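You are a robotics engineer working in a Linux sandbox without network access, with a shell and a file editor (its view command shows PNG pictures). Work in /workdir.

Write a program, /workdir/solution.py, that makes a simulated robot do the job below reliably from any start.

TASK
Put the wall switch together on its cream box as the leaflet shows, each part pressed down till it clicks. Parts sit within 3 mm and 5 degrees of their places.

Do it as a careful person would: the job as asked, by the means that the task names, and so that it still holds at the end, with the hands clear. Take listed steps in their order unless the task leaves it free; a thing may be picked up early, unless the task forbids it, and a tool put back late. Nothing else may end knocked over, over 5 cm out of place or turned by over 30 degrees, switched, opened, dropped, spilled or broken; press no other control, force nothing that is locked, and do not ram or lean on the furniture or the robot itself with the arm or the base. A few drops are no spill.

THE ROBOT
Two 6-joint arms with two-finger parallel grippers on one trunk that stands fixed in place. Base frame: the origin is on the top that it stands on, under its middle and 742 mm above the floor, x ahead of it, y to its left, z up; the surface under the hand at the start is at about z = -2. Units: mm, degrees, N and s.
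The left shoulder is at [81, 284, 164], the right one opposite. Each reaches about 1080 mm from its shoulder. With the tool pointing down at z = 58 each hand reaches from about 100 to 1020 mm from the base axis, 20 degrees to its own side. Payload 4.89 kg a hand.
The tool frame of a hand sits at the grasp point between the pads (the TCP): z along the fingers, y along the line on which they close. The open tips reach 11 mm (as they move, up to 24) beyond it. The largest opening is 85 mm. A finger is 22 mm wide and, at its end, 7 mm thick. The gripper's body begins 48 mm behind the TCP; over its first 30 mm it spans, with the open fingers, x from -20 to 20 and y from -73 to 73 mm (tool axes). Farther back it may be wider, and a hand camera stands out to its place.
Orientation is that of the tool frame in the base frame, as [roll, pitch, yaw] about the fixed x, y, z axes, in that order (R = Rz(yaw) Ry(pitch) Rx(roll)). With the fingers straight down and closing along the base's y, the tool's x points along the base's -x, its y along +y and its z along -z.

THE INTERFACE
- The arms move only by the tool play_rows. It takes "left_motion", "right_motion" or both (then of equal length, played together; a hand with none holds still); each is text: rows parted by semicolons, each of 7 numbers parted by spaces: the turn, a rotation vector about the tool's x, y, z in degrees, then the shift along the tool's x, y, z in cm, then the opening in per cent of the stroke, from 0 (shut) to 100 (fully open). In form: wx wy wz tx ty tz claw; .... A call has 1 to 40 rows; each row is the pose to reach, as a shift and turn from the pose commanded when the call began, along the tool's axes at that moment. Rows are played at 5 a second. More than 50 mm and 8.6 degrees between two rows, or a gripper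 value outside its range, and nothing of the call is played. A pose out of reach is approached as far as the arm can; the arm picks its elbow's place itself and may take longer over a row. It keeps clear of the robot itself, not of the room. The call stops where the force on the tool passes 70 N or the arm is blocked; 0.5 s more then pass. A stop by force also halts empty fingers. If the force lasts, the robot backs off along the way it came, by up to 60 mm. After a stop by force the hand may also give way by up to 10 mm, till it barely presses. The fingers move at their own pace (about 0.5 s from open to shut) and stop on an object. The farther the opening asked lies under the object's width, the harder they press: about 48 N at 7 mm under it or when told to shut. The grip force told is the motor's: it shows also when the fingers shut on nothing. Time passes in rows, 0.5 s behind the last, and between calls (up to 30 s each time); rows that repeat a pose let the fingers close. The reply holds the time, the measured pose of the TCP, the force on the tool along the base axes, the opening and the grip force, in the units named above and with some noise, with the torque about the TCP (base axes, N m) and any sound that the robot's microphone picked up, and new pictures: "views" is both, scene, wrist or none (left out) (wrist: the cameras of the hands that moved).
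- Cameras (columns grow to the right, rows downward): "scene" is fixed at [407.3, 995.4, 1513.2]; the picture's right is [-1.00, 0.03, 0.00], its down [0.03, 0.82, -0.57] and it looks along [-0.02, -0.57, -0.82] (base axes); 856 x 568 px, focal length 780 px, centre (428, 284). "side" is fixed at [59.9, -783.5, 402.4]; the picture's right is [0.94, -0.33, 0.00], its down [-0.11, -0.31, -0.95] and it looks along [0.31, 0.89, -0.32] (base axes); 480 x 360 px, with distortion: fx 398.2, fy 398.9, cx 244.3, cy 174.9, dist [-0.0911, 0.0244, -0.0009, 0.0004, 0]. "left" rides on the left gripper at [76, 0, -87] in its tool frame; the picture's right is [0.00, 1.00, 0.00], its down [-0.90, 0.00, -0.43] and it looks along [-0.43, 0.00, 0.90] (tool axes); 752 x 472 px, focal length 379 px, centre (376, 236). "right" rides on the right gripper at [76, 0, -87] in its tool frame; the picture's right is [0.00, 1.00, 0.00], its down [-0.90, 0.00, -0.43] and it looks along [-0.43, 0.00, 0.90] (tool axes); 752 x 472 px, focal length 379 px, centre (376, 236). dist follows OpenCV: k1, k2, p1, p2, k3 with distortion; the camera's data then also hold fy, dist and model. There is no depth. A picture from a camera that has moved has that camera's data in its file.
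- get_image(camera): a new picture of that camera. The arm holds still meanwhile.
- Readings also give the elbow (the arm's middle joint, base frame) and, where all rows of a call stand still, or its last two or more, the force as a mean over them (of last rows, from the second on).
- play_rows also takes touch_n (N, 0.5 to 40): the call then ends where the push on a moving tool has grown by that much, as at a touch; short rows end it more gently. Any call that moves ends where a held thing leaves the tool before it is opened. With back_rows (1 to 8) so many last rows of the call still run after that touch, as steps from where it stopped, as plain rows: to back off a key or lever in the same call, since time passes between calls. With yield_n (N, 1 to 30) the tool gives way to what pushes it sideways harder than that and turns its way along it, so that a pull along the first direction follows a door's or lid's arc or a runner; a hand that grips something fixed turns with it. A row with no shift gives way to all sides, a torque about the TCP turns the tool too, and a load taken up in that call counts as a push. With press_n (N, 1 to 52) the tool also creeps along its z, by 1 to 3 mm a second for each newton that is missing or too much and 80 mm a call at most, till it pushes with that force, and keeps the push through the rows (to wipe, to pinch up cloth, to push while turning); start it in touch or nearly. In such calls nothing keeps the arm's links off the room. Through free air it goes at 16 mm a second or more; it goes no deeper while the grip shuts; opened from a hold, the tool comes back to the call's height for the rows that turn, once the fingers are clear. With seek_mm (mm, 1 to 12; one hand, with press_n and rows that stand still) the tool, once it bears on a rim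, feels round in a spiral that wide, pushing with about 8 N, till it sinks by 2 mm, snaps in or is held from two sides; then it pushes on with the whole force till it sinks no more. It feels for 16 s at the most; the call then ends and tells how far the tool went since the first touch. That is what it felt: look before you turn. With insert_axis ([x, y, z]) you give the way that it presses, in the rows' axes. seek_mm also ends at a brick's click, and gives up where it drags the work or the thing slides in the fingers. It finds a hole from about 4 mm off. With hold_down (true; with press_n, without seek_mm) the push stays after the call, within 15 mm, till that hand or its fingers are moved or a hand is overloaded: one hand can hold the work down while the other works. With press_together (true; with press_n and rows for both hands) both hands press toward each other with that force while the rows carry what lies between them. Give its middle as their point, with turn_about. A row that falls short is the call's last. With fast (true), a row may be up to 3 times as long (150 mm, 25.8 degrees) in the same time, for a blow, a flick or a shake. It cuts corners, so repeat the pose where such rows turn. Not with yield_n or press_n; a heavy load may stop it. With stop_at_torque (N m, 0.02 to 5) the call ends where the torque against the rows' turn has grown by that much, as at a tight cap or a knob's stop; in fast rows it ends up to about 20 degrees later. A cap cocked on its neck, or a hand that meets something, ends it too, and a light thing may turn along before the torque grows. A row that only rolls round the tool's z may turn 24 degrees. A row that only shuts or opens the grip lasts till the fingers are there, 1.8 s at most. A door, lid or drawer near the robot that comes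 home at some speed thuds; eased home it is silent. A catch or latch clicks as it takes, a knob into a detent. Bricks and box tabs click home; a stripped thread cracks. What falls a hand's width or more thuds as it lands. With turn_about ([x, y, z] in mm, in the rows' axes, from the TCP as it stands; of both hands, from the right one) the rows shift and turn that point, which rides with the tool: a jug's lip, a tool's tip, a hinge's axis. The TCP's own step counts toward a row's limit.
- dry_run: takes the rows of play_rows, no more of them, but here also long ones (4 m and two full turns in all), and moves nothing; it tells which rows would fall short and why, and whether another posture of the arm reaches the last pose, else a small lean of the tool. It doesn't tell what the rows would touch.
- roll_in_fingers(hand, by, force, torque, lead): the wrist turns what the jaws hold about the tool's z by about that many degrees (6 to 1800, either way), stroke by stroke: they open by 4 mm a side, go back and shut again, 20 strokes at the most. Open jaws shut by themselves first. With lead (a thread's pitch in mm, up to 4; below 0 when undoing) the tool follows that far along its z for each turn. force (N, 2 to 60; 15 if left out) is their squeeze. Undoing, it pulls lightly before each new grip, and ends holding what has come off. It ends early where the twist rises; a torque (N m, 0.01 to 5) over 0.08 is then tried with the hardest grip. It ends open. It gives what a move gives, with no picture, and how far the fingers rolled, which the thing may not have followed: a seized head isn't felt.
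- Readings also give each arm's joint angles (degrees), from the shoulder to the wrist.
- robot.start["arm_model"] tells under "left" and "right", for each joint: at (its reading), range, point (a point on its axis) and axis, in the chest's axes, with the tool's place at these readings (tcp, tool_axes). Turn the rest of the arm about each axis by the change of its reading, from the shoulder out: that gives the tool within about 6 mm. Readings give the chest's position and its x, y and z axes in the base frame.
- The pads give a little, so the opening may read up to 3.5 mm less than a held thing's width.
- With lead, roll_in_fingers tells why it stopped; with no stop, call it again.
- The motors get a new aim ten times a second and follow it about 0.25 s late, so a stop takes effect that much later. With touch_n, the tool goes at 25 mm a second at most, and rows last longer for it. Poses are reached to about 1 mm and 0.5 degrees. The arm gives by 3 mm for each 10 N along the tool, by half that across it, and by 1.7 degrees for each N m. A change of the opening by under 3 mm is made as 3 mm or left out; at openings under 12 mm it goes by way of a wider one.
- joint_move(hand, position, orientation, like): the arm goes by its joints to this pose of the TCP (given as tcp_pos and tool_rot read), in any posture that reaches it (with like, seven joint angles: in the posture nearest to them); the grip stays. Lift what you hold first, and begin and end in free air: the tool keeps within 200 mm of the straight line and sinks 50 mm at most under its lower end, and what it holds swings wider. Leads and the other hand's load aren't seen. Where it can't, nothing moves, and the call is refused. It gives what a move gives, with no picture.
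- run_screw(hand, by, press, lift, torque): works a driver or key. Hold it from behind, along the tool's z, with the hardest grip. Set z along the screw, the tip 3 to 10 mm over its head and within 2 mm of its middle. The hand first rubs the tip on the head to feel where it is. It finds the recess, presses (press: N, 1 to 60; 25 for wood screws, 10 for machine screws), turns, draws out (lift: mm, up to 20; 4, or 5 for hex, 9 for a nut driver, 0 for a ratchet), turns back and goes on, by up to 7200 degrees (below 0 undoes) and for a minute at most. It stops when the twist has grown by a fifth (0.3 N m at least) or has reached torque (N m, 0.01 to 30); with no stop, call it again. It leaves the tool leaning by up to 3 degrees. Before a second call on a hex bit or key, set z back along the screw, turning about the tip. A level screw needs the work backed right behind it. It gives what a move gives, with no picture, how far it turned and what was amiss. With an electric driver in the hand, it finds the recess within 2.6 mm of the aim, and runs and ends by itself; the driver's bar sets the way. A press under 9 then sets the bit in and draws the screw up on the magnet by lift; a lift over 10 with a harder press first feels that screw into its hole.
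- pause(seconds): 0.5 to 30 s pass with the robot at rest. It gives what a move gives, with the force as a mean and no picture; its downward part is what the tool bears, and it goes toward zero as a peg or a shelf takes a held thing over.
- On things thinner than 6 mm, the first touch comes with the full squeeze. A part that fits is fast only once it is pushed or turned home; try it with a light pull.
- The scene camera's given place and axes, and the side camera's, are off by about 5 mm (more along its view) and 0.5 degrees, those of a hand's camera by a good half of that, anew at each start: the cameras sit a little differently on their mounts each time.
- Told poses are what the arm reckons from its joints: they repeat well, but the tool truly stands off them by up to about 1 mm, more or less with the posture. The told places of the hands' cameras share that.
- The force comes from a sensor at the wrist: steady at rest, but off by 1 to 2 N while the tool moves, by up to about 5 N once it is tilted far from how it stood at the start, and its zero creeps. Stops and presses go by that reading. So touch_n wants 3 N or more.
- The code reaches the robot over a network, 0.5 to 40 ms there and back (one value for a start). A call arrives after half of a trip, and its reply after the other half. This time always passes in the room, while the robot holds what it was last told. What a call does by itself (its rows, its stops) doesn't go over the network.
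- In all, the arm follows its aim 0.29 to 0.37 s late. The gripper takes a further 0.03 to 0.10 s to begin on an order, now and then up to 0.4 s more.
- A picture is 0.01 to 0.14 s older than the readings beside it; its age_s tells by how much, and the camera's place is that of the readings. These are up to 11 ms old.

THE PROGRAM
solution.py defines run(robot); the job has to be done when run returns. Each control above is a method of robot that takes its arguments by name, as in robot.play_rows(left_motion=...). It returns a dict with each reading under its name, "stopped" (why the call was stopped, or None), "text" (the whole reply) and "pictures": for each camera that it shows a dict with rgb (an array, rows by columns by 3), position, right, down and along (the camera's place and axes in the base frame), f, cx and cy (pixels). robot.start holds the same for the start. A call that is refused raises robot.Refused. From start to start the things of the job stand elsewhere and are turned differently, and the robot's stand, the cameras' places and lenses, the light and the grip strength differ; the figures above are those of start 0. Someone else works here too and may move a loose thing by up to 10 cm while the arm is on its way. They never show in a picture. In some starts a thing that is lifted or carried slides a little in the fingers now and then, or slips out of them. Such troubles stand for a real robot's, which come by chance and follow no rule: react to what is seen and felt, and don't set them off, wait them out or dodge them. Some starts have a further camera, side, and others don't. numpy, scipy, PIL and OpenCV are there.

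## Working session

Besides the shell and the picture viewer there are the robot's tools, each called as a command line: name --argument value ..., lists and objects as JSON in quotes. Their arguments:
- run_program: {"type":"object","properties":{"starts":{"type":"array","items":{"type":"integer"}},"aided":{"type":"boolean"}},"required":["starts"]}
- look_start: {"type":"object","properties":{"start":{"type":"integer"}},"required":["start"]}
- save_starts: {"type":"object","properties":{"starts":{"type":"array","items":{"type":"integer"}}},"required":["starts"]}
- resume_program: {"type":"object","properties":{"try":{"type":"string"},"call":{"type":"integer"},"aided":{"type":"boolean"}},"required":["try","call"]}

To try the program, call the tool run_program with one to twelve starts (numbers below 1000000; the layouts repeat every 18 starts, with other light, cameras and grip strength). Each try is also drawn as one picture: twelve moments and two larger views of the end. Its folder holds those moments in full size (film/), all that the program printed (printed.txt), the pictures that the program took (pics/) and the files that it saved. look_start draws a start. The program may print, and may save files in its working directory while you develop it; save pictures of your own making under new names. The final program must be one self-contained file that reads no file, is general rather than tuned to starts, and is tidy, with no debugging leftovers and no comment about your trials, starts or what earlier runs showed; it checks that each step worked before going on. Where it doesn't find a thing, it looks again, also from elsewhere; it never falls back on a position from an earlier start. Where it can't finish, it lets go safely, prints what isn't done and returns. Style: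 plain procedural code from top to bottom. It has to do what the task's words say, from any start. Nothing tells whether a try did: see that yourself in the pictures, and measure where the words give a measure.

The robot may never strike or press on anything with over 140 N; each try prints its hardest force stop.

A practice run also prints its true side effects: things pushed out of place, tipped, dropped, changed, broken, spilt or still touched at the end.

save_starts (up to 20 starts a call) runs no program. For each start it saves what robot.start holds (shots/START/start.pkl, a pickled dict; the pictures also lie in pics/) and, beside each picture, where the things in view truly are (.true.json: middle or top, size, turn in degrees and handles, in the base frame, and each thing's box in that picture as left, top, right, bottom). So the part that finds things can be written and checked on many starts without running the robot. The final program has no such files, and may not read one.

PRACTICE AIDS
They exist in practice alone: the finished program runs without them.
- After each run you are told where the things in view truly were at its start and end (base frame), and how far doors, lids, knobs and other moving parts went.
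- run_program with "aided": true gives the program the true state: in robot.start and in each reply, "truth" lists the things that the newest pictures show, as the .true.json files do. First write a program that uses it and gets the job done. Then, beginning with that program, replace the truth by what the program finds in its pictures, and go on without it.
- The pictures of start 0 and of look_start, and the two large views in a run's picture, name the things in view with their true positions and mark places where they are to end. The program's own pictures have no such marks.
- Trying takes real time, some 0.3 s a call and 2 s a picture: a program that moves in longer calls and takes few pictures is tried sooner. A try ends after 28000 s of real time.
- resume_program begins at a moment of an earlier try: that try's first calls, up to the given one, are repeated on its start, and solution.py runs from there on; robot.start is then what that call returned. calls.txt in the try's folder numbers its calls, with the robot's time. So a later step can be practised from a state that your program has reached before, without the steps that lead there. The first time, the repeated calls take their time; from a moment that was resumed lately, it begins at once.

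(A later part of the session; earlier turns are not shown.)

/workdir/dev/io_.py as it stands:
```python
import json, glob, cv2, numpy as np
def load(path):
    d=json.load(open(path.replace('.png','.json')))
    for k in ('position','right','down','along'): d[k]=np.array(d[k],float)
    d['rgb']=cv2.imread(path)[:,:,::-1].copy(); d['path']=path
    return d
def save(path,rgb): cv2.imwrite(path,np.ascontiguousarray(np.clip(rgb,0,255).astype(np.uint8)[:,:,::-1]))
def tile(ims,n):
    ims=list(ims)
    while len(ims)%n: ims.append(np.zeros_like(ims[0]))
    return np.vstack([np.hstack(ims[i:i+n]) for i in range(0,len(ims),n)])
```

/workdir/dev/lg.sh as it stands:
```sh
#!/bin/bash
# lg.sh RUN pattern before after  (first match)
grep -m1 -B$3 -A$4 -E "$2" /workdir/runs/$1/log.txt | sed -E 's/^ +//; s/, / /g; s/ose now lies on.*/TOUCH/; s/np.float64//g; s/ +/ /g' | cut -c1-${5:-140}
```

```bash
cd /workdir; f(){ sed -E 's/^ +//; s/, / /g; s/ose now lies on.*/TOUCH/; s/np.float64//g; s/ +/ /g' | cut -c1-150; }; sed -n '/FLIPPED/,$p' runs/032_start82/log.txt | grep -E "PLAN|FAIL|PIC|pick_up/set_w" | f | head -24; echo; dev/lg.sh 032_start81 "missed the" 9 0 | grep -v search; sed -n '/missed the/,$p' runs/032_start81/log.txt | grep -E "PLAN" | f | head -3; echo; dev/lg.sh 032_start83 "missed the" 9 0 | grep -v search
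```

```text
PLAN rocker [ 285. -255. 5.1] y119.9 t180.0 ('right' 12.0 24 0 75 '[ 0. -0. -26.8]' '[ 360. -270. 6.2] y120.0 t180.0') (5.8s)
PIC 58
656.6 pick_up/set_width r [285.4 -255.3 32.2] [-179.9 -0.2 -150.3] [-0.8 0.1 2.9] 12.0 37.1 
PLAN rocker [ 359.3 -269.4 5.1] y120.2 t179.7 ('right' 12.0 24 0 75 '[ 0. -0. -26.8]' '[ 360. -270. 6.2] y120.0 t180.0') (5.8s)
PIC 59
PIC 60
PLAN rocker [ 358.9 -269.6 5.8] y120.3 t180.0 ('right' 44.8 51 40 108 '[-12. 0. -17.5]' '[ 360. -270. 11.] y160.0 t90.0') (2.9s)
PIC 61
696.7 pick_up/set_width r [364.4 -280.2 23.7] [179.6 40.2 -60.0] [-1.7 0.5 0.3] 44.4 38.9 
PLAN rocker [ 359.9 -270. 11.3] y177.7 t89.8 ('left' 44.8 57 50 39 '[-12.5 0. 17.8]' '[ 315. -300. 6.5] y-60.0 t0.0') (1.1s)
PIC 62
PIC 63
PIC 64
PIC 65
PLAN rocker [ 388.8 -213.6 11.1] y-25.6 t90.0 None (5.7s)
PIC 66
PIC 67
PLAN rocker [ 389.7 -213.7 12.9] y-37.7 t90.0 None (5.6s)
PLAN rocker [ 389.7 -213.7 12.9] y-37.7 t90.0 None (5.8s)
PIC 68
PIC 69
PLAN rocker [ 390.6 -213.9 10.8] y-29.3 t90.0 None (5.9s)
PLAN rocker [ 390.6 -213.9 10.8] y-29.3 t90.0 None (5.9s)
PIC 70

PLAN outlet [246.1 36.7 12.9] y168.6 t90.0 ('right' 39.0 51 0 38 '[-16.1 0. 0. ]' '[225. 90. 12.6] y0.0 t90.0') (2.7s)
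364.6 pick_up/travel r [246.3 36.4 84.4] [-179.7 0.3 -90.1] [-1.2 0.5 -0.3] 51.2 0.1 
PIC 33
369.1 pick_up/feel_to r [246.2 36.8 29.0] [179.7 -0.2 -89.6] [-0.9 -0.1 0.5] 51.2 0.0 
370.8 pick_up/set_width r [246.1 36.8 28.9] [179.7 -0.2 -89.6] [-0.9 0.0 0.5] 30.4 0.1 
372.4 pick_up/set_width r [246.1 36.8 28.9] [179.7 -0.2 -89.6] [-1.2 -0.3 0.4] 51.2 0.0 
FAIL pick_up RuntimeError('the right hand missed the outlet at [246. 37. 29.]')
PLAN outlet [246.1 36.7 12.9] y168.6 t90.0 ('right' 39.0 51 0 38 '[-16.1 0. 0. ]' '[225. 90. 12.6] y0.0 t90.0') (2.6s)
PLAN outlet [188.8 109.8 13.6] y78.9 t90.0 ('right' 45.0 57 40 13 '[-14.5 0. 18. ]' '[195. 105. 21.1] y-40.0 t0.0') (0.4s)
PLAN outlet [188.9 109.8 13.3] y53.2 t90.0 ('right' 45.0 57 40 13 '[-14.5 0. 18. ]' '[195. 105. 21.1] y-40.0 t0.0') (0.4s)

FLIP 1
438.7 pick_up/travel l [31.1 229.9 509.0] [179.9 -0.4 179.9] [-0.1 -0.2 0.8] 84.8 0.1 
446.7 pick_up/travel r [256.9 -175.2 192.4] [-179.2 -48.4 -29.8] [0.8 0.5 -0.2] 51.2 0.1 
448.9 pick_up/travel r [148.0 -137.0 80.1] [162.9 -60.1 10.4] [1.3 1.0 0.4] 51.2 0.1 
PIC 43
453.4 pick_up/feel_to r [147.1 -144.9 25.4] [163.0 -60.0 10.4] [1.1 0.7 0.8] 51.2 0.0 
455.0 pick_up/set_width r [147.6 -144.0 25.6] [163.1 -60.0 10.3] [0.3 2.4 1.1] 36.4 0.5 
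456.6 pick_up/set_width r [147.6 -144.0 25.6] [163.2 -60.0 10.3] [1.2 0.5 0.7] 50.3 0.0 
FAIL pick_up RuntimeError('the right hand missed the rocker at [ 148. -144. 26.]')
```

```bash
cd /workdir && ls dev dev/src && cat dev/build.sh && wc -l dev/src/*.py
```

```text
dev:
build.sh
bumps.py
cal1.py
cal2.py
cal3.py
cap.py
cases.pkl
cases2.pkl
colstat.py
core.py
crop.py
debug.py
dimfit.py
dryF.pkl
exp_c.py
exp_common.py
exp_d.py
exp_follow.py
exp_phys.py
exp_phys2.py
exp_phys3.py
exp_rock.py
exp_seek.py
exp_survey.py
handchk.py
inject.py
inject2.py
inject3.py
io_.py
job63.pkl
judge.py
lg.sh
lib0.py
m1.png
m2.png
mk_rock.py
off.py
old_40_arm.py
onbox1.pkl
onbox2.pkl
presses.py
replay.py
scenes.pkl
seq.py
sheet.py
show.py
show_survey.py
skews.py
src
src_v1
src_v2
src_v3
src_v4
src_v5
sub.py
surv.py
survcal.pkl
t_54.py
t_63.py
t_box.py
t_boxplan.py
t_cases.py
t_cases2.py
t_dark.py
t_dbg.py
t_dbg2.py
t_dry.py
t_dry2.py
t_dry3.py
t_dry4.py
t_dry5.py
t_dry6.py
t_find.py
t_hold.py
t_hold2.py
t_hold3.py
t_leaf.py
t_level.py
t_loc.py
t_moved.py
t_noway.py
t_ph.py
t_plan.py
t_rest.py
t_rock.py
t_seat.py
t_seat2.py

dev/src:
10_geometry.py
20_shapes.py
40_arm.py
50_vision.py
60_finding.py
70_planning.py
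80_moving.py
90_task.py
#!/bin/bash
cd /workdir && cat dev/src/*.py "$@" > solution.py && python3 -c "import ast;ast.parse(open('solution.py').read())" && wc -l solution.py
   84 dev/src/10_geometry.py
  135 dev/src/20_shapes.py
   83 dev/src/40_arm.py
  279 dev/src/50_vision.py
  187 dev/src/60_finding.py
  235 dev/src/70_planning.py
  296 dev/src/80_moving.py
  241 dev/src/90_task.py
 1540 total
```

```bash
cd /workdir && cat dev/src/70_planning.py
```

```text
# ---------------------------------------------------------------- planning

# Where each part can be gripped: the axis that the fingers close along, and the piece between them.
# A part is put in by the first of its grips; the others serve to turn it or to fetch it out of a tight spot.
GRIPS = {"frame": [(0, block(25.4, 34, -7.5, 7.5))],
         "mechanism": [(1, block(22, 45, -4, 16)), (0, block(22, 45, -4, 16)), (2, block(19, 38, -16, 16))],
         "outlet": [(1, block(22, 45, -7.8, 19.5)), (0, block(22, 45, -7.8, 19.5)), (2, block(19, 38, -19.5, 19.5))],
         "rocker": [(1, block(22, 44.8, -0.5, 6.5)), (0, block(22, 44.8, -0.5, 6.5)), (0, block(12, 23, -6.5, -0.5))],
         "cover": [(1, block(104, 74.6, -6, 6.5))] + [(1, block(56, 14.4, -1.5, 6.5, y=30 * s)) for s in SIDES]
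         + [(0, block(23.4, 32, -1.5, 6.5, x=47.3 * s)) for s in SIDES]}
DEPTHS = {"frame": (9, 6), "mechanism": (8, 12, 16, 20), "outlet": (8, 12, 16, 20),
          "rocker": (4, 5.5, 8, 10, 12), "cover": (5, 8)}
SKEWS = (0, -9, 9, -17, 17)
BERTH = 30.0  # the robot keeps its fingers about this far from the bases and shoulders of its arms


def make_solids(bodies, links=()):
    """Cuboids and round links, packed for measuring distances."""
    rows = [(apply(place, (low + high) / 2), place[:3, :3], (high - low) / 2, 0)
            for place, blocks in bodies for low, high in np.array(blocks, float)]
    rows += [((start + end) / 2, np.linalg.svd([end - start])[2].T, (norm(end - start) / 2, 0, 0), radius)
             for start, end, radius in links]
    return [np.array(column, float) for column in zip(*rows)]


def distances(solids, points):
    """The signed distance of each solid from each point."""
    centres, turns, halves, radii = solids
    beyond = np.abs((points - centres[:, None]) @ turns) - halves[:, None]
    return norm(np.maximum(beyond, 0), axis=2) + np.minimum(beyond.max(2), 0) - radii[:, None]


def touches(solids, points, margin):
    """Whether any of the points comes within margin of a solid."""
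    middle = points.mean(0, keepdims=True)
    near = distances(solids, middle)[:, 0] < norm(points - middle, axis=1).max() + margin
    return near.any() and distances([column[near] for column in solids], points).min() < margin


def surroundings(job, other_joints, hand, leaving_out=None):
    """All that one arm must keep clear of. Until the things are found, it keeps well above them."""
    bodies = STAND + [(np.eye(4), [block(600, 3000, 740, 1500, x=680)]
                       + [block(1500, 500, -50, 290, y=890 * s) for s in SIDES])]
    if job["box"] is None:
        bodies += [(np.eye(4), [block(3000, 3000, -50, 110), block(600, 3000, 0, 270, x=640)])]
    else:
        things = [("board", job["board"])] + built(job)
        things += [(part["kind"], part["place"]) for part in job["loose"] if part is not leaving_out]
        bodies += [(place, SHAPES[kind]["blocks"]) for kind, place in things]
        bodies += [(np.eye(4), [block(3000, 3000, -200, job["bench"])]),
                   (job["leaflet"], [block(456, 224, -170, 3, y=108), block(456, 310, -10, 3, y=155)])]
    parked, links = arm_forward(OTHER[hand], other_joints)
    return make_solids(bodies + [(parked, [block(165, 150, -150, 25, x=24)])], links)


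@functools.lru_cache(maxsize=None)
def hand_points(width):
    """Points on the hand in groups, each with the room it gets beyond that asked for the fingertips."""
    blocks = hand_blocks(width)
    groups = [(blocks[0:8:2], 3.5, 0), (blocks[1:8:2], 3.5, 0), (blocks[8:-5], 10, 2), (blocks[-5:], 14, 5)]
    return [(np.vstack([block_skin(corners, spacing) for corners in group]), extra) for group, spacing, extra in groups]


def hand_clear(solids, tool, width, margin):
    return not any(touches(solids, apply(tool, points), margin + extra) for points, extra in hand_points(round(width)))


def posture(job, hand, tool):
    """The joint angles for a tool pose, or None if it is out of reach or like one that the hand failed to get to."""
    if any(remoteness(tool, refused) < 40 for refused in job["refused"][hand]):
        return None
    return arm_inverse(hand, tool)


def is_clear(job, solids, hand, tool, width, margin, load=None):
    """Whether the arm can stand at this pose, with the points of load in its hand, and touch nothing."""
    joints = posture(job, hand, tool)
    if joints is None or not hand_clear(solids, tool, width, margin):
        return False
    links = arm_forward(hand, joints)[1]
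    own = make_solids([], links[:5])
    shoulders = make_solids([], links[:2] + arm_forward(OTHER[hand], PARKED)[1][:2])
    if any(touches(shoulders, apply(tool, points), BERTH) for points, _ in hand_points(round(width))[:3]):
        return False
    if load is not None and any(touches(group, apply(tool, load), margin) for group in (solids, own)):
        return False
    return hand_clear(own, tool, width, 0) and not any(
        touches(solids, np.linspace(start, end, 12), radius + room)
        for (start, end, radius), room in zip(links[3:], (15, 30, 25, 20, 8)))


@functools.lru_cache(maxsize=None)
def grasps_of(kind):
    """Ways to hold a part: the tool's pose in the part's frame, the width, the area held, and if fit to put it in."""
    result = []
    for number, (axis, corners) in enumerate(GRIPS[kind]):
        low, high = np.array(corners, float)
        face = grid(*[[0] if k == axis else np.arange(0.25, high[k] - low[k], 0.5) - (high[k] - low[k]) / 2
                      for k in range(3)])
        closing, width = np.eye(3)[axis], high[axis] - low[axis]
        asides = (0, -10, 10, -22, 22, -36, 36) if kind == "cover" else (0, -4, 4, -9, 9, -15, 15)
        for angle, depth, aside in itertools.product(range(0, 360, 10), DEPTHS[kind], asides):
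            ahead = pose(closing * angle)[:3, :3] @ ((1, 0, 0) if axis == 2 else -UP)
            across = np.cross(closing, ahead)
            tips = ahead * ((face @ ahead).min() - 0.25 + depth) + across * aside
            area = 0.25 * np.sum(((face - tips) @ ahead < 0) & (np.abs((face - tips) @ across) < 10))
            if area >= (28 if kind == "rocker" else 60):
                tcp = (low + high) / 2 + tips - ahead * fingertip(width)
                tool = pose(np.column_stack([across, closing, ahead]), tcp)
                final = number == 0 and angle == 0 and depth <= 12 and abs(aside) <= asides[2]
                flaw = 4000 / area + abs(aside) * (3 if final else 0.5) + 25 * bool(number)
                for skew, turn in itertools.product(SKEWS if aside == 0 or kind == "rocker" else [0], (0, 180)):
                    askew = pose(at=fingertip(width) * UP) @ pose((skew, 0, 0)) @ yawed(turn, -fingertip(width) * UP)
                    result.append({"tool": tool @ askew, "width": width, "flaw": flaw + 48 * abs(skew) / depth,
                                   "final": final and not skew})
    return result


def lean_of(tool):
    return angle_between(tool[:3, 2], -UP)


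def strain(joints, before):
    """How awkward a posture is, and how far from the one before."""
    return (max(0, abs(joints[2] - 90) - 55) + max(0, abs(joints[4] - 90) - 50) + max(0, abs(joints[5]) - 150)
            + np.abs(joints - before).max() / 12)


def backed_off(tool, by):
    """A pose above a grasp, reached by sliding in the plane of the pads."""
    way = UP - tool[:3, 1] * tool[2, 1]
    return shifted(tool, by * way / norm(way))


def can_reach_in(job, solids, hand, tool, width, margin):
    """Whether open fingers can get from above to a grasp, or away from it."""
    return all(is_clear(job, solids, hand, backed_off(tool, by), width, margin) for by in (0, 55, 7, 16, 30))


def picks(job, part, place, gap, final, rest=None):
    """The ways to pick a part up at place, best first; with rest, those that also let it be laid down that way."""
    options = []
    for grasp in grasps_of(part["kind"]):
        tool = place @ grasp["tool"]
        leans = np.array([lean_of(tool), 0 if rest is None else lean_of(rest @ grasp["tool"])])
        if leans.max() < 64 and (grasp["final"] or not final):
            for hand in HANDS:
                joints = posture(job, hand, tool)
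                if joints is not None:
                    cost = grasp["flaw"] + np.sum(leans ** 2) / 40 + strain(joints, joints_of(job["reading"], hand))
                    options.append((cost + 8 * (hand != job["hand"]), hand, grasp))
    others = {hand: surroundings(job, PARKED, hand, part) for hand in HANDS}
    itself = make_solids([(place, SHAPES[part["kind"]]["blocks"])])
    for _, hand, grasp in sorted(options, key=lambda option: option[0]):
        tool, opening = place @ grasp["tool"], min(OPEN, grasp["width"] + 2 * gap)
        if (hand_clear(others[hand], tool, grasp["width"], gap / 3) and hand_clear(itself, tool, opening, 1.5)
                and can_reach_in(job, others[hand], hand, tool, opening, gap / 3)):
            yield {**grasp, "hand": hand, "opening": opening, "margin": gap / 3}


def ways_round(kind):
    """The turns at which a part is right in its seat."""
    return (0,) if kind == "outlet" else (0, 180)


def seat_for(job, part, hold, seat):
    """The pose of a part in its seat, whichever way round this hold can put it there; else None."""
    hand, solids = hold["hand"], surroundings(job, PARKED, hold["hand"], part)
    options = []
    for turn in ways_round(part["kind"]):
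        place = job["box"] @ seat @ yawed(turn)
        tool = shifted(place @ hold["tool"], 2 * UP)
        if can_reach_in(job, solids, hand, tool, min(OPEN, hold["width"] + 8), 0):
            options.append((strain(posture(job, hand, tool), joints_of(job["reading"], hand)), turn))
    return seat @ yawed(min(options)[1]) if options else None


def free_places(job, part, rest):
    """Poses on open, level ground where a part can be laid down in this attitude."""
    corners = apply(rest, SHAPES[part["kind"]]["corners"])
    spots = grid(np.arange(90, 440, 15), np.arange(-360, 361, 15), [job["bench"] + 4])
    off_board = (np.abs(apply(inv(job["board"]), spots)[:, :2]) - (345, 55)).max(1)
    size = np.abs(corners[:, :2]).max()
    solids = surroundings(job, PARKED, "left", part)
    walls = [column[solids[2][:, 0] < 340] for column in solids]
    room = distances(walls, spots + 8 * UP).min(0) - size
    cost = norm(spots - part["place"][:3, 3], axis=1) / 8 + np.maximum(0, 55 - room)
    cost[(room < 22) | ((off_board > -27) & (off_board < size + 10))] = np.inf
    spots[:, 2] = job["bench"] + 8 * (off_board < 0) - corners[:, 2].min()
    result = []
    while np.isfinite(cost.min()) and len(result) < 250:
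        best = cost.argmin()
        result += [(cost[best], yawed(yaw, spots[best]) @ rest) for yaw in range(0, 360, 20)]
        cost[norm(spots - spots[best], axis=1) < 50] = np.inf
    return result


def lay_downs(job, part, hold, places):
    """Those of the places at which this hold can lay a part down and let go, best first."""
    hand, solids = hold["hand"], surroundings(job, PARKED, hold["hand"], part)
    opening, margin = min(OPEN, hold["width"] + 12), hold["margin"]
    before = arm_inverse(hand, part["place"] @ hold["tool"])
    options = []
    for cost, place in places:
        joints = posture(job, hand, place @ hold["tool"])
        if joints is not None:
            options.append((cost + 2 * strain(joints, joints if before is None else before), place))
    for _, place in sorted(options, key=lambda option: option[0])[:60]:
        tool = place @ hold["tool"]
        if hand_clear(solids, tool, hold["width"], margin) and can_reach_in(job, solids, hand, tool, opening, margin):
            yield place


def plan(job, part, place, seat, moves=3, gaps=(6, 3)):
    """How to pick a part up at place, and where to take it: its seat, or else a place from which that gets easier.

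    The hold that is returned has that pose under "seat" or, if the part has to be laid down first, under "via".
    """
    for gap in gaps:
        for hold in picks(job, part, place, gap, True):
            way_round = seat_for(job, part, hold, seat)
            if way_round is not None:
                return {**hold, "seat": way_round}
    rolls = [roll for roll in (0, 1, -1, 2) if abs(roll) < moves and (0, 90 * abs(roll), 0) in RESTS[part["kind"]]]
    for roll, gap in itertools.product(rolls, gaps):
        rest = pose((0, 90 * roll, 0))
        places = free_places(job, part, rest)
        for hold in itertools.islice(picks(job, part, place, gap, False, rest), 25):
            for via in itertools.islice(lay_downs(job, part, hold, places), 4):
                if plan(job, part, via, seat, abs(roll), gaps[-1:] if roll == 2 else gaps[:1]):
                    return {**hold, "via": via}
                places = [(cost, other) for cost, other in places if remoteness(other, via) > 60]
    return None
```

```bash
cd /workdir && cat dev/src/90_task.py
```

```text
# ---------------------------------------------------------------- the job

# The leaflet's steps: each part with the place of its middle, from the middle of the box's top.
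STEPS = [("frame", (0, 0, -5)), ("mechanism", (-24, 0, -5)), ("mechanism", (24, 0, -5)), ("outlet", (0, 0, -1.5)),
         ("rocker", (-24, 0, 12)), ("rocker", (24, 0, 12)), ("cover", (0, 0, 7))]
# Parts that are open in the middle, or would tip, are pressed at these offsets along the box with these openings.
PRESS_SPOTS = {"frame": [(12, 0), (-12, 0)], "rocker": [(0, 22)], "cover": [(0, 47)]}


def get_ready(job):
    """Brings both hands, high up, to their own sides of the bench."""
    for job["hand"] in HANDS:
        play(job, [shifted(here(job), max(0, 330 - here(job)[2, 3]) * UP)])
    for job["hand"] in HANDS:
        travel(job, pose(at=(270, 330 * HANDS[job["hand"]], 340)) @ DOWN)
    use(job, "left")


def find_part(job, kind, seat):
    """A loose part of this kind, measured from close by with the hand that is to take it."""
    for attempt in range(16):
        job["lenience"] = min(0.02 * attempt, 0.18)
        parts = [part for part in job["loose"] if part["kind"] == kind]
        if not parts or (kind in missing(job) and attempt < 10):
            views = survey(job)
            if job["box"] is None:
                find_fixtures(job, views)
            review(job, views)
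            if kind in missing(job):
                review(job, look_at(job, job["box"][:3, 3]))
            continue
        part = min(parts, key=lambda part: (beside_box(job, part["place"][:3, 3]) > 15, part["setbacks"] // 2,
                                            part["place"][2, 2] < 0.8))
        hold, last_seen = plan(job, part, part["place"], seat), part["place"][:3, 3]
        use(job, hold["hand"] if hold else job["hand"])
        review(job, look_at(job, last_seen), part)
        if any(part is other for other in job["loose"]) and norm(part["place"][:3, 3] - last_seen) < 30:
            return part
        if kind in missing(job):
            review(job, look_at(job, last_seen, 300))
    raise LookupError("no %s is to be seen" % kind)


def pick_up(job, part, hold):
    """Takes a part in the planned way, after a last look that it still lies there."""
    use(job, hold["hand"])
    kind, tool, job["width"] = part["kind"], part["place"] @ hold["tool"], hold["opening"]
    travel(job, backed_off(tool, HOVER))
    views = singled_out(job, [glance(job)], part)
    place, score = search(SHAPES[kind], views, [part["place"]], small_steps(kind) / 4, 3, 1)
    if score < 0.5 * SURE[kind] or apart(place, part["place"])[0] > 4:
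        raise RuntimeError("the %s is no longer where it was" % kind)
    feel_to(job, tool)
    if apart(here(job), tool)[0] > 3:
        rule_out(job, tool, "met something on its way to")
    set_width(job, hold["width"] - 9)
    if not -4 < read(job, "gripper_width") - hold["width"] < 5:
        set_width(job, hold["opening"])
        rule_out(job, tool, "missed the %s at" % kind)
    job["held"] = {**hold, "part": part}
    play(job, line(here(job), backed_off(tool, HOVER), 10))
    check_hold(job)
    if beside_box(job, place[:3, 3]) < 10 and box_follows(job, tool):
        feel_to(job, tool)
        let_go(job, 4)
        rule_out(job, tool, "lifted the box along from")


def lay_down(job, place):
    """Sets the part in the hand down at a place, by touch."""
    tool = place @ job["held"]["tool"]
    travel(job, backed_off(tool, HOVER))
    unloaded = read(job, "ft_force")[2]
    if not feel_to(job, shifted(tool, 7 * UP)):
        feel_to(job, shifted(tool, -8 * UP), 1.5)
    check_hold(job)
    if here(job)[2, 3] > tool[2, 3] + 18:
        rule_out(job, tool, "met something on its way to")
    press(job, unloaded, 4)
    let_go(job, 6)


def measure_hold(job, view):
    """Measures how the part sits between the fingers: about as it was gripped, unless it clearly has slid."""
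    hold, steps = job["held"], np.array([0, 1, 0, 0.8, 0.6, 0.8])
    shape, before = {**SHAPES[hold["part"]["kind"]], "colour": None}, hold.setdefault("gripped", inv(hold["tool"]))
    views = [{**view, "place": inv(here(job)) @ view["place"]}]
    found = [search(shape, views, scattered(before, 2.5 * steps, 1000), steps, 2, 15)]
    for tip in (-11, 0, 11):
        slid = shifted(before, 4 * UP) @ pose((0, tip, 0))
        found.append(search(shape, views, scattered(slid, (0, 6, 0, 8, 1.5, 8), 2500), steps, 3, 20))
    merits = [score * (130 - apart(place, before)[0] - apart(place, before)[1] ** 2 / 8) for place, score in found]
    place = found[np.argmax(merits)][0]
    hold.update(tool=inv(place), gripped=place if max(apart(place, before)) > 4 else before)


def line_up(job, seat):
    """Brings the part in the hand exactly above its seat, going by pictures that show both."""
    hold, shape, views = job["held"], assembly(job), []
    kind = hold["part"]["kind"]
    free = shape["corners"][:, 2].max() - apply(seat, SHAPES[kind]["corners"])[:, 2].min()
    travel(job, shifted(job["box"] @ seat @ hold["tool"], HOVER * UP))
    for height in (free + 8, free + 2):
        view = glance(job)
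        measure_hold(job, view)
        place = here(job) @ inv(hold["tool"])
        if kind == "outlet" and apart(right_way_round(kind, [view], place), place)[1] > 90:
            raise RuntimeError("the outlet is the wrong way round")
        views += without([view], clouds_of([(kind, place)]), 2)
        measure_box(job, views)
        goal = shifted(job["box"] @ seat @ hold["tool"], height * UP)
        feel_to(job, goal)
        check_hold(job)
        if here(job)[2, 3] > goal[2, 3] + 5:
            raise RuntimeError("something is in the way of the %s" % kind)


def press_home(job, kind, seat):
    """Presses a part that lies in its seat with the fingertips till it clicks."""
    top = SHAPES[kind]["corners"][:, 2].max()
    for offset, width in PRESS_SPOTS.get(kind, [(0, 0)]) * 2:
        if clicked(job):
            break
        job["width"], solids = width, room_for(job)[0]
        tools = [job["box"] @ seat @ yawed(turn, (offset, 0, top + fingertip(width))) @ DOWN for turn in (0, 180)]
        tools = [tool for tool in tools if can_reach_in(job, solids, job["hand"], shifted(tool, 8 * UP), width, 0)]
        if tools:
            tool = min(tools, key=lambda tool: apart(tool, here(job))[1])
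            travel(job, shifted(tool, 25 * UP))
            unloaded = read(job, "ft_force")[2]
            feel_to(job, shifted(tool, -3 * UP), 2)
            if here(job)[2, 3] < tool[2, 3] + 8:
                press(job, unloaded, 56, tool[2, 3] - 6)
            if width:
                set_width(job, width + 14)  # else the fingers cling to the modules between them
            play(job, line(here(job), shifted(tool, HOVER * UP), 15))


def set_in(job, seat):
    """Lowers the lined-up part, and feels for the opening if it lands on the rim. Tells whether it sank into place."""
    tool, unloaded = job["box"] @ seat @ job["held"]["tool"], read(job, "ft_force")[2]
    feel_to(job, shifted(tool, -2 * UP), 1.5)
    for seek in (0, 2.5, 4):
        if seek:
            play(job, [here(job)] * 3, press_n=10, seek_mm=seek, insert_axis=(-here(job)[2, :3]).tolist())
        check_hold(job)
        if press(job, unloaded, 10) < tool[2, 3] + 4 or clicked(job):
            return True
    feel_to(job, shifted(here(job), 30 * UP))
    return False


def put_in(job):
    """Sets the part in the hand into its seat and presses it down till it clicks."""
    kind, seat = job["held"]["part"]["kind"], job["held"]["seat"]
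    for _ in range(2):
        line_up(job, seat)
        if set_in(job, seat):
            break
    else:
        raise RuntimeError("the %s doesn't go into its place" % kind)
    let_go(job, 4)
    press_home(job, kind, seat)
    if not clicked(job):
        raise RuntimeError("the %s didn't click" % kind)


def lies_in(job, part, seat):
    """Whether a loose part has come to rest in its seat."""
    return any(max(apart(part["place"], job["box"] @ seat @ yawed(turn))) < 5 for turn in ways_round(part["kind"]))


def get_clear(job):
    """Takes the hand up into free air and lays down what it holds: where there is room, or else right below."""
    with contextlib.suppress(RuntimeError):
        feel_to(job, backed_off(here(job), np.clip(150 - here(job)[2, 3], 1, HOVER)))
    hold = job["held"]
    if hold:
        places = free_places(job, hold["part"], pose(hold.get("via", pose())[:3, :3])) + [(200, hold["part"]["place"])]
        for place in itertools.islice(lay_downs(job, hold["part"], hold, places), 8):
            if job["held"]:
                with contextlib.suppress(RuntimeError):
                    lay_down(job, place)
    if job["held"]:
        with contextlib.suppress(RuntimeError):
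            feel_to(job, shifted(here(job), (job["bench"] - here(job)[2, 3]) * UP))
        let_go(job, 6)


def advance(job, part, seat):
    """Takes a part one move nearer to its seat: into it, or else to where it lies better."""
    hold = plan(job, part, part["place"], seat)
    if hold is None:
        raise RuntimeError("there is no way to take hold of the %s" % part["kind"])
    pick_up(job, part, hold)
    if "seat" in hold:
        put_in(job)
    else:
        lay_down(job, hold["via"])


def install(job, kind, seat):
    """Works on a part of this kind till it has clicked into its seat, and starts anew after a setback."""
    for attempt in range(15):
        part = None
        if attempt % 5 == 0:
            job["refused"] = {hand: [] for hand in HANDS}
        try:
            part = find_part(job, kind, seat)
            if lies_in(job, part, seat):
                press_home(job, kind, seat)
            if not clicked(job):
                advance(job, part, seat)
        except (RuntimeError, job["robot"].Refused) as setback:
            print("Trying again:", setback)
            if part:
                part["setbacks"] += 1
            get_clear(job)
            if part and part["setbacks"] == 4:
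                forget(job, part)
        if clicked(job):
            job["done"].append((kind, seat))
            forget(job, part)
            return
    raise RuntimeError("too many setbacks with the " + kind)


def run(robot):
    job = {"robot": robot, "reading": robot.start, "hand": "left", "width": OPEN, "held": None, "latched": 0,
           "refused": {hand: [] for hand in HANDS}, "mount": {}, "colours": {}, "surveys": 0, "lenience": 0,
           "box": None, "loose": [], "done": []}
    try:
        get_ready(job)
        for kind, middle in STEPS:
            install(job, kind, pose(at=middle))
            print("The %s clicked into place." % kind)
    except (RuntimeError, LookupError, robot.Refused) as trouble:
        print("Giving up: %s. Not put in: %s." % (trouble, ", ".join(kind for kind, _ in STEPS[len(job["done"]):])))
    get_clear(job)
```

```bash
cd /workdir && cat dev/t_noway.py && cat dev/off.py && ls runs | tail -8 && grep -n "leaflet" dev/src/*.py && cat runs/032_start82/printed.txt | tail -30
```

```text
exec(open('/workdir/dev/off.py').read())
import re
np.set_printoptions(precision=0)
ims=[]
for d in sorted(glob.glob('/workdir/runs/02[0357]_*')+glob.glob('/workdir/runs/03[2-9]_*')):
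    run=d.split('/')[-1]
    try: S=snaps(run)
    except Exception: continue
    seen=[]
    for l in open(d+'/log.txt'):
        m=re.match(r'\s+PIC (\d+)',l)
        if m: k=int(m.group(1))
        m=re.match(r'PLAN (\w+) \[(.*?)\] .* None',l)
        if m and k+1<len(S):
            at=np.array(m.group(2).split(),float)
            if any(norm(at-a)<12 for a in seen): continue
            seen.append(at); job,_=restore(S[k+1]); job['refused']={h:[] for h in HANDS}
            P=[p for p in job['loose'] if norm(p['place'][:3,3]-at)<1]
            if not P: continue
            part=P[0]; kind=part['kind']; seat=pose(at=STEPS[len(job['done'])][1])
            o=min([o for s in S[k-1:k+3] for o in s['reading']['truth'] if o['name']==NAME[kind]],key=lambda o:norm(at-o['centre']),default=None)
            if o is None or norm(at-o['centre'])>9: continue
            h=plan(job,part,part['place'],seat)
            n=[len(list(itertools.islice(picks(job,part,part['place'],g,False),30))) for g in (6,3)]
            print(run,k,kind,apply(inv(job['box']),at),'tilt %.0f'%angle_between(part['place'][:3,2],UP),'err %.0f'%norm(at-o['centre']),o['tilt'],'plan' if h else 'NONE','picks',n,flush=True)
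            if not h: ims.append(overlay(restore(S[k])[1],SHAPES[kind],part['place'],300,half=110,text='%s %d'%(run,k)))
save('dev/m1.png',tile(ims,min(4,len(ims))))
import sys,os,time,pickle,glob; sys.path.insert(0,'/workdir/dev')
from io_ import *
import surv
for f in sorted(glob.glob('/workdir/dev/src/*.py')): exec(compile(open(f).read(),f,'exec'))
np.set_printoptions(precision=2,suppress=True,linewidth=200)
def overlay(view,shape,place,out=300,g=.8,half=None,text=''):
    seen=inv(view['place'])@place; P=shape['edges'][:,0]; ok=~ray_hits(P,inv(seen)[:3,3]-P,shape['blocks'],-.6); U=pixels(view,apply(seen,P))
    u=(U.min(0)+U.max(0))/2
    if half is None: half=(U.max(0)-U.min(0)).max()/2*1.2+6
    s=out/(2*half); M=np.array([[s,0,out/2-s*u[0]],[0,s,out/2-s*u[1]]])
    img=view['image'].copy(); img[view['free']==0]*=(.8,.8,1.2)
    im=(255*(np.clip(cv2.warpAffine(img,M,(out,out),flags=cv2.INTER_CUBIC),0,255)/255.)**g).astype(np.uint8)
    for q in U[ok]: cv2.circle(im,tuple(np.round((M[:,:2]@q+M[:,2])*16).astype(int)),10,(255,0,0),-1,cv2.LINE_AA,4)
    cv2.putText(im,text,(3,14),0,.5,(0,0,0),3); cv2.putText(im,text,(3,14),0,.5,(255,255,0),1)
    return im
def fake_reading(d,w=85.2):
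    h=d['hand']; T=surv.camT(d)@inv(surv.MOUNT[h]); q=arm_inverse(h,T)
    return {'pictures':{h:d},h+'_tool_rot':Rotation.from_matrix(T[:3,:3]).as_euler('xyz',degrees=True),h+'_tcp_pos':T[:3,3],h+'_gripper_width':w,h+'_joint angles':np.insert(q,2,0),OTHER[h]+'_joint angles':np.insert([25,-38,88,50,90,25],2,0)}
NAME={'cover':'cover plate','frame':'support frame','outlet':'slim outlet insert','mechanism':'switch mechanism','rocker':'rocker key','box':'surface box','board':'wall switch board','leaflet':'wall switch leaflet'}
def bestview(V,p):
    def sc(v):
        Q=apply(inv(v['place']),p[:3,3]); u=pixels(v,Q); return -norm(Q)+1000*float(sample(cv2.erode(v['free'],np.ones((15,15))),u[None,None])[0,0])
    return max(V,key=sc)
def snaps(run):
    d=glob.glob(f'/workdir/runs/{run}')[0]; S=pickle.load(open(d+'/snaps.pkl','rb'))
    P=sorted([p for p in glob.glob(d+'/pics/*.png') if not p.split('/')[-1].startswith('000_')],key=lambda p:int(p.split('/')[-1].split('_')[0]))
    assert len(P)==len(S),(len(P),len(S))
    for k,(s,p) in enumerate(zip(S,P)): s['path']=p; s['n']=k; s['run']=run
    return S
def restore(s):
    job=dict(s['job']); h=job['hand']; job['reading']={**s['reading'],'pictures':{h:load(s['path'])}}
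    return job,(make_view(job,h,job['reading']) if h in job['mount'] else None)
def yaw_of(place): return np.degrees(np.arctan2(place[1, 0], place[0, 0]))
028_start71
029_start71
030_start49
031_start69
032_start67
032_start81
032_start82
032_start83
dev/src/20_shapes.py:63:    "leaflet": ("white", [block(420, 297, -5, 0, y=148.5)], outline(420, 297, 0, 3, y=148.5)),
dev/src/60_finding.py:47:    """The views without the floor, the leaflet, the edges of the assembly and all known loose parts but one."""
dev/src/60_finding.py:48:    stand = apply(job["leaflet"] @ pose((-60, 0, 0)), block_skin(block(424, 200, -6, 0, y=100), 40))
dev/src/60_finding.py:50:    clouds += [np.vstack(clouds_of([("leaflet", job["leaflet"])]) + [stand])]
dev/src/60_finding.py:76:def find_leaflet(job, views):
dev/src/60_finding.py:78:    rough = search(SHAPES["leaflet"], views, scattered(foot, (0, 0, 35, 110, 220, 0), 9000), (0, 0, 1, 4, 8, 0), 8)[0]
dev/src/60_finding.py:79:    return search(SHAPES["leaflet"], views, scattered(rough, (0, 0, 1, 5, 20, 0), 1000), (0, 0, 0.3, 2, 2, 0))
dev/src/70_planning.py:53:                   (job["leaflet"], [block(456, 224, -170, 3, y=108), block(456, 310, -10, 3, y=155)])]
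dev/src/80_moving.py:251:    """Finds the board, the box and the leaflet in a survey, and measures the first two from close by."""
dev/src/80_moving.py:255:    leaflet, leaflet_score = find_leaflet(job, without(views, clouds_of([("box", box)])))
dev/src/80_moving.py:256:    if min(board_score, box_score, leaflet_score) < 0.35:
dev/src/80_moving.py:257:        raise RuntimeError("the board, its box and the leaflet don't all show")
dev/src/80_moving.py:258:    job.update(board=board, box=box, leaflet=leaflet)
dev/src/90_task.py:5:# The leaflet's steps: each part with the place of its middle, from the middle of the box's top.
The frame clicked into place.
The mechanism clicked into place.
The mechanism clicked into place.
The outlet clicked into place.
The rocker clicked into place.
FLIPPED
Trying again: there is no way to take hold of the rocker
Trying again: there is no way to take hold of the rocker
Trying again: there is no way to take hold of the rocker
Trying again: there is no way to take hold of the rocker
Trying again: there is no way to take hold of the rocker
Trying again: there is no way to take hold of the rocker
Trying again: there is no way to take hold of the rocker
Trying again: there is no way to take hold of the rocker
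Trying again: there is no way to take hold of the rocker
Trying again: there is no way to take hold of the rocker
Trying again: there is no way to take hold of the rocker
Giving up: too many setbacks with the rocker. Not put in: rocker, cover.
VERDICT 5/7 in place, latched 5 []
clock 1110 real 1357 cpu 434 calls 424 pics 106
```

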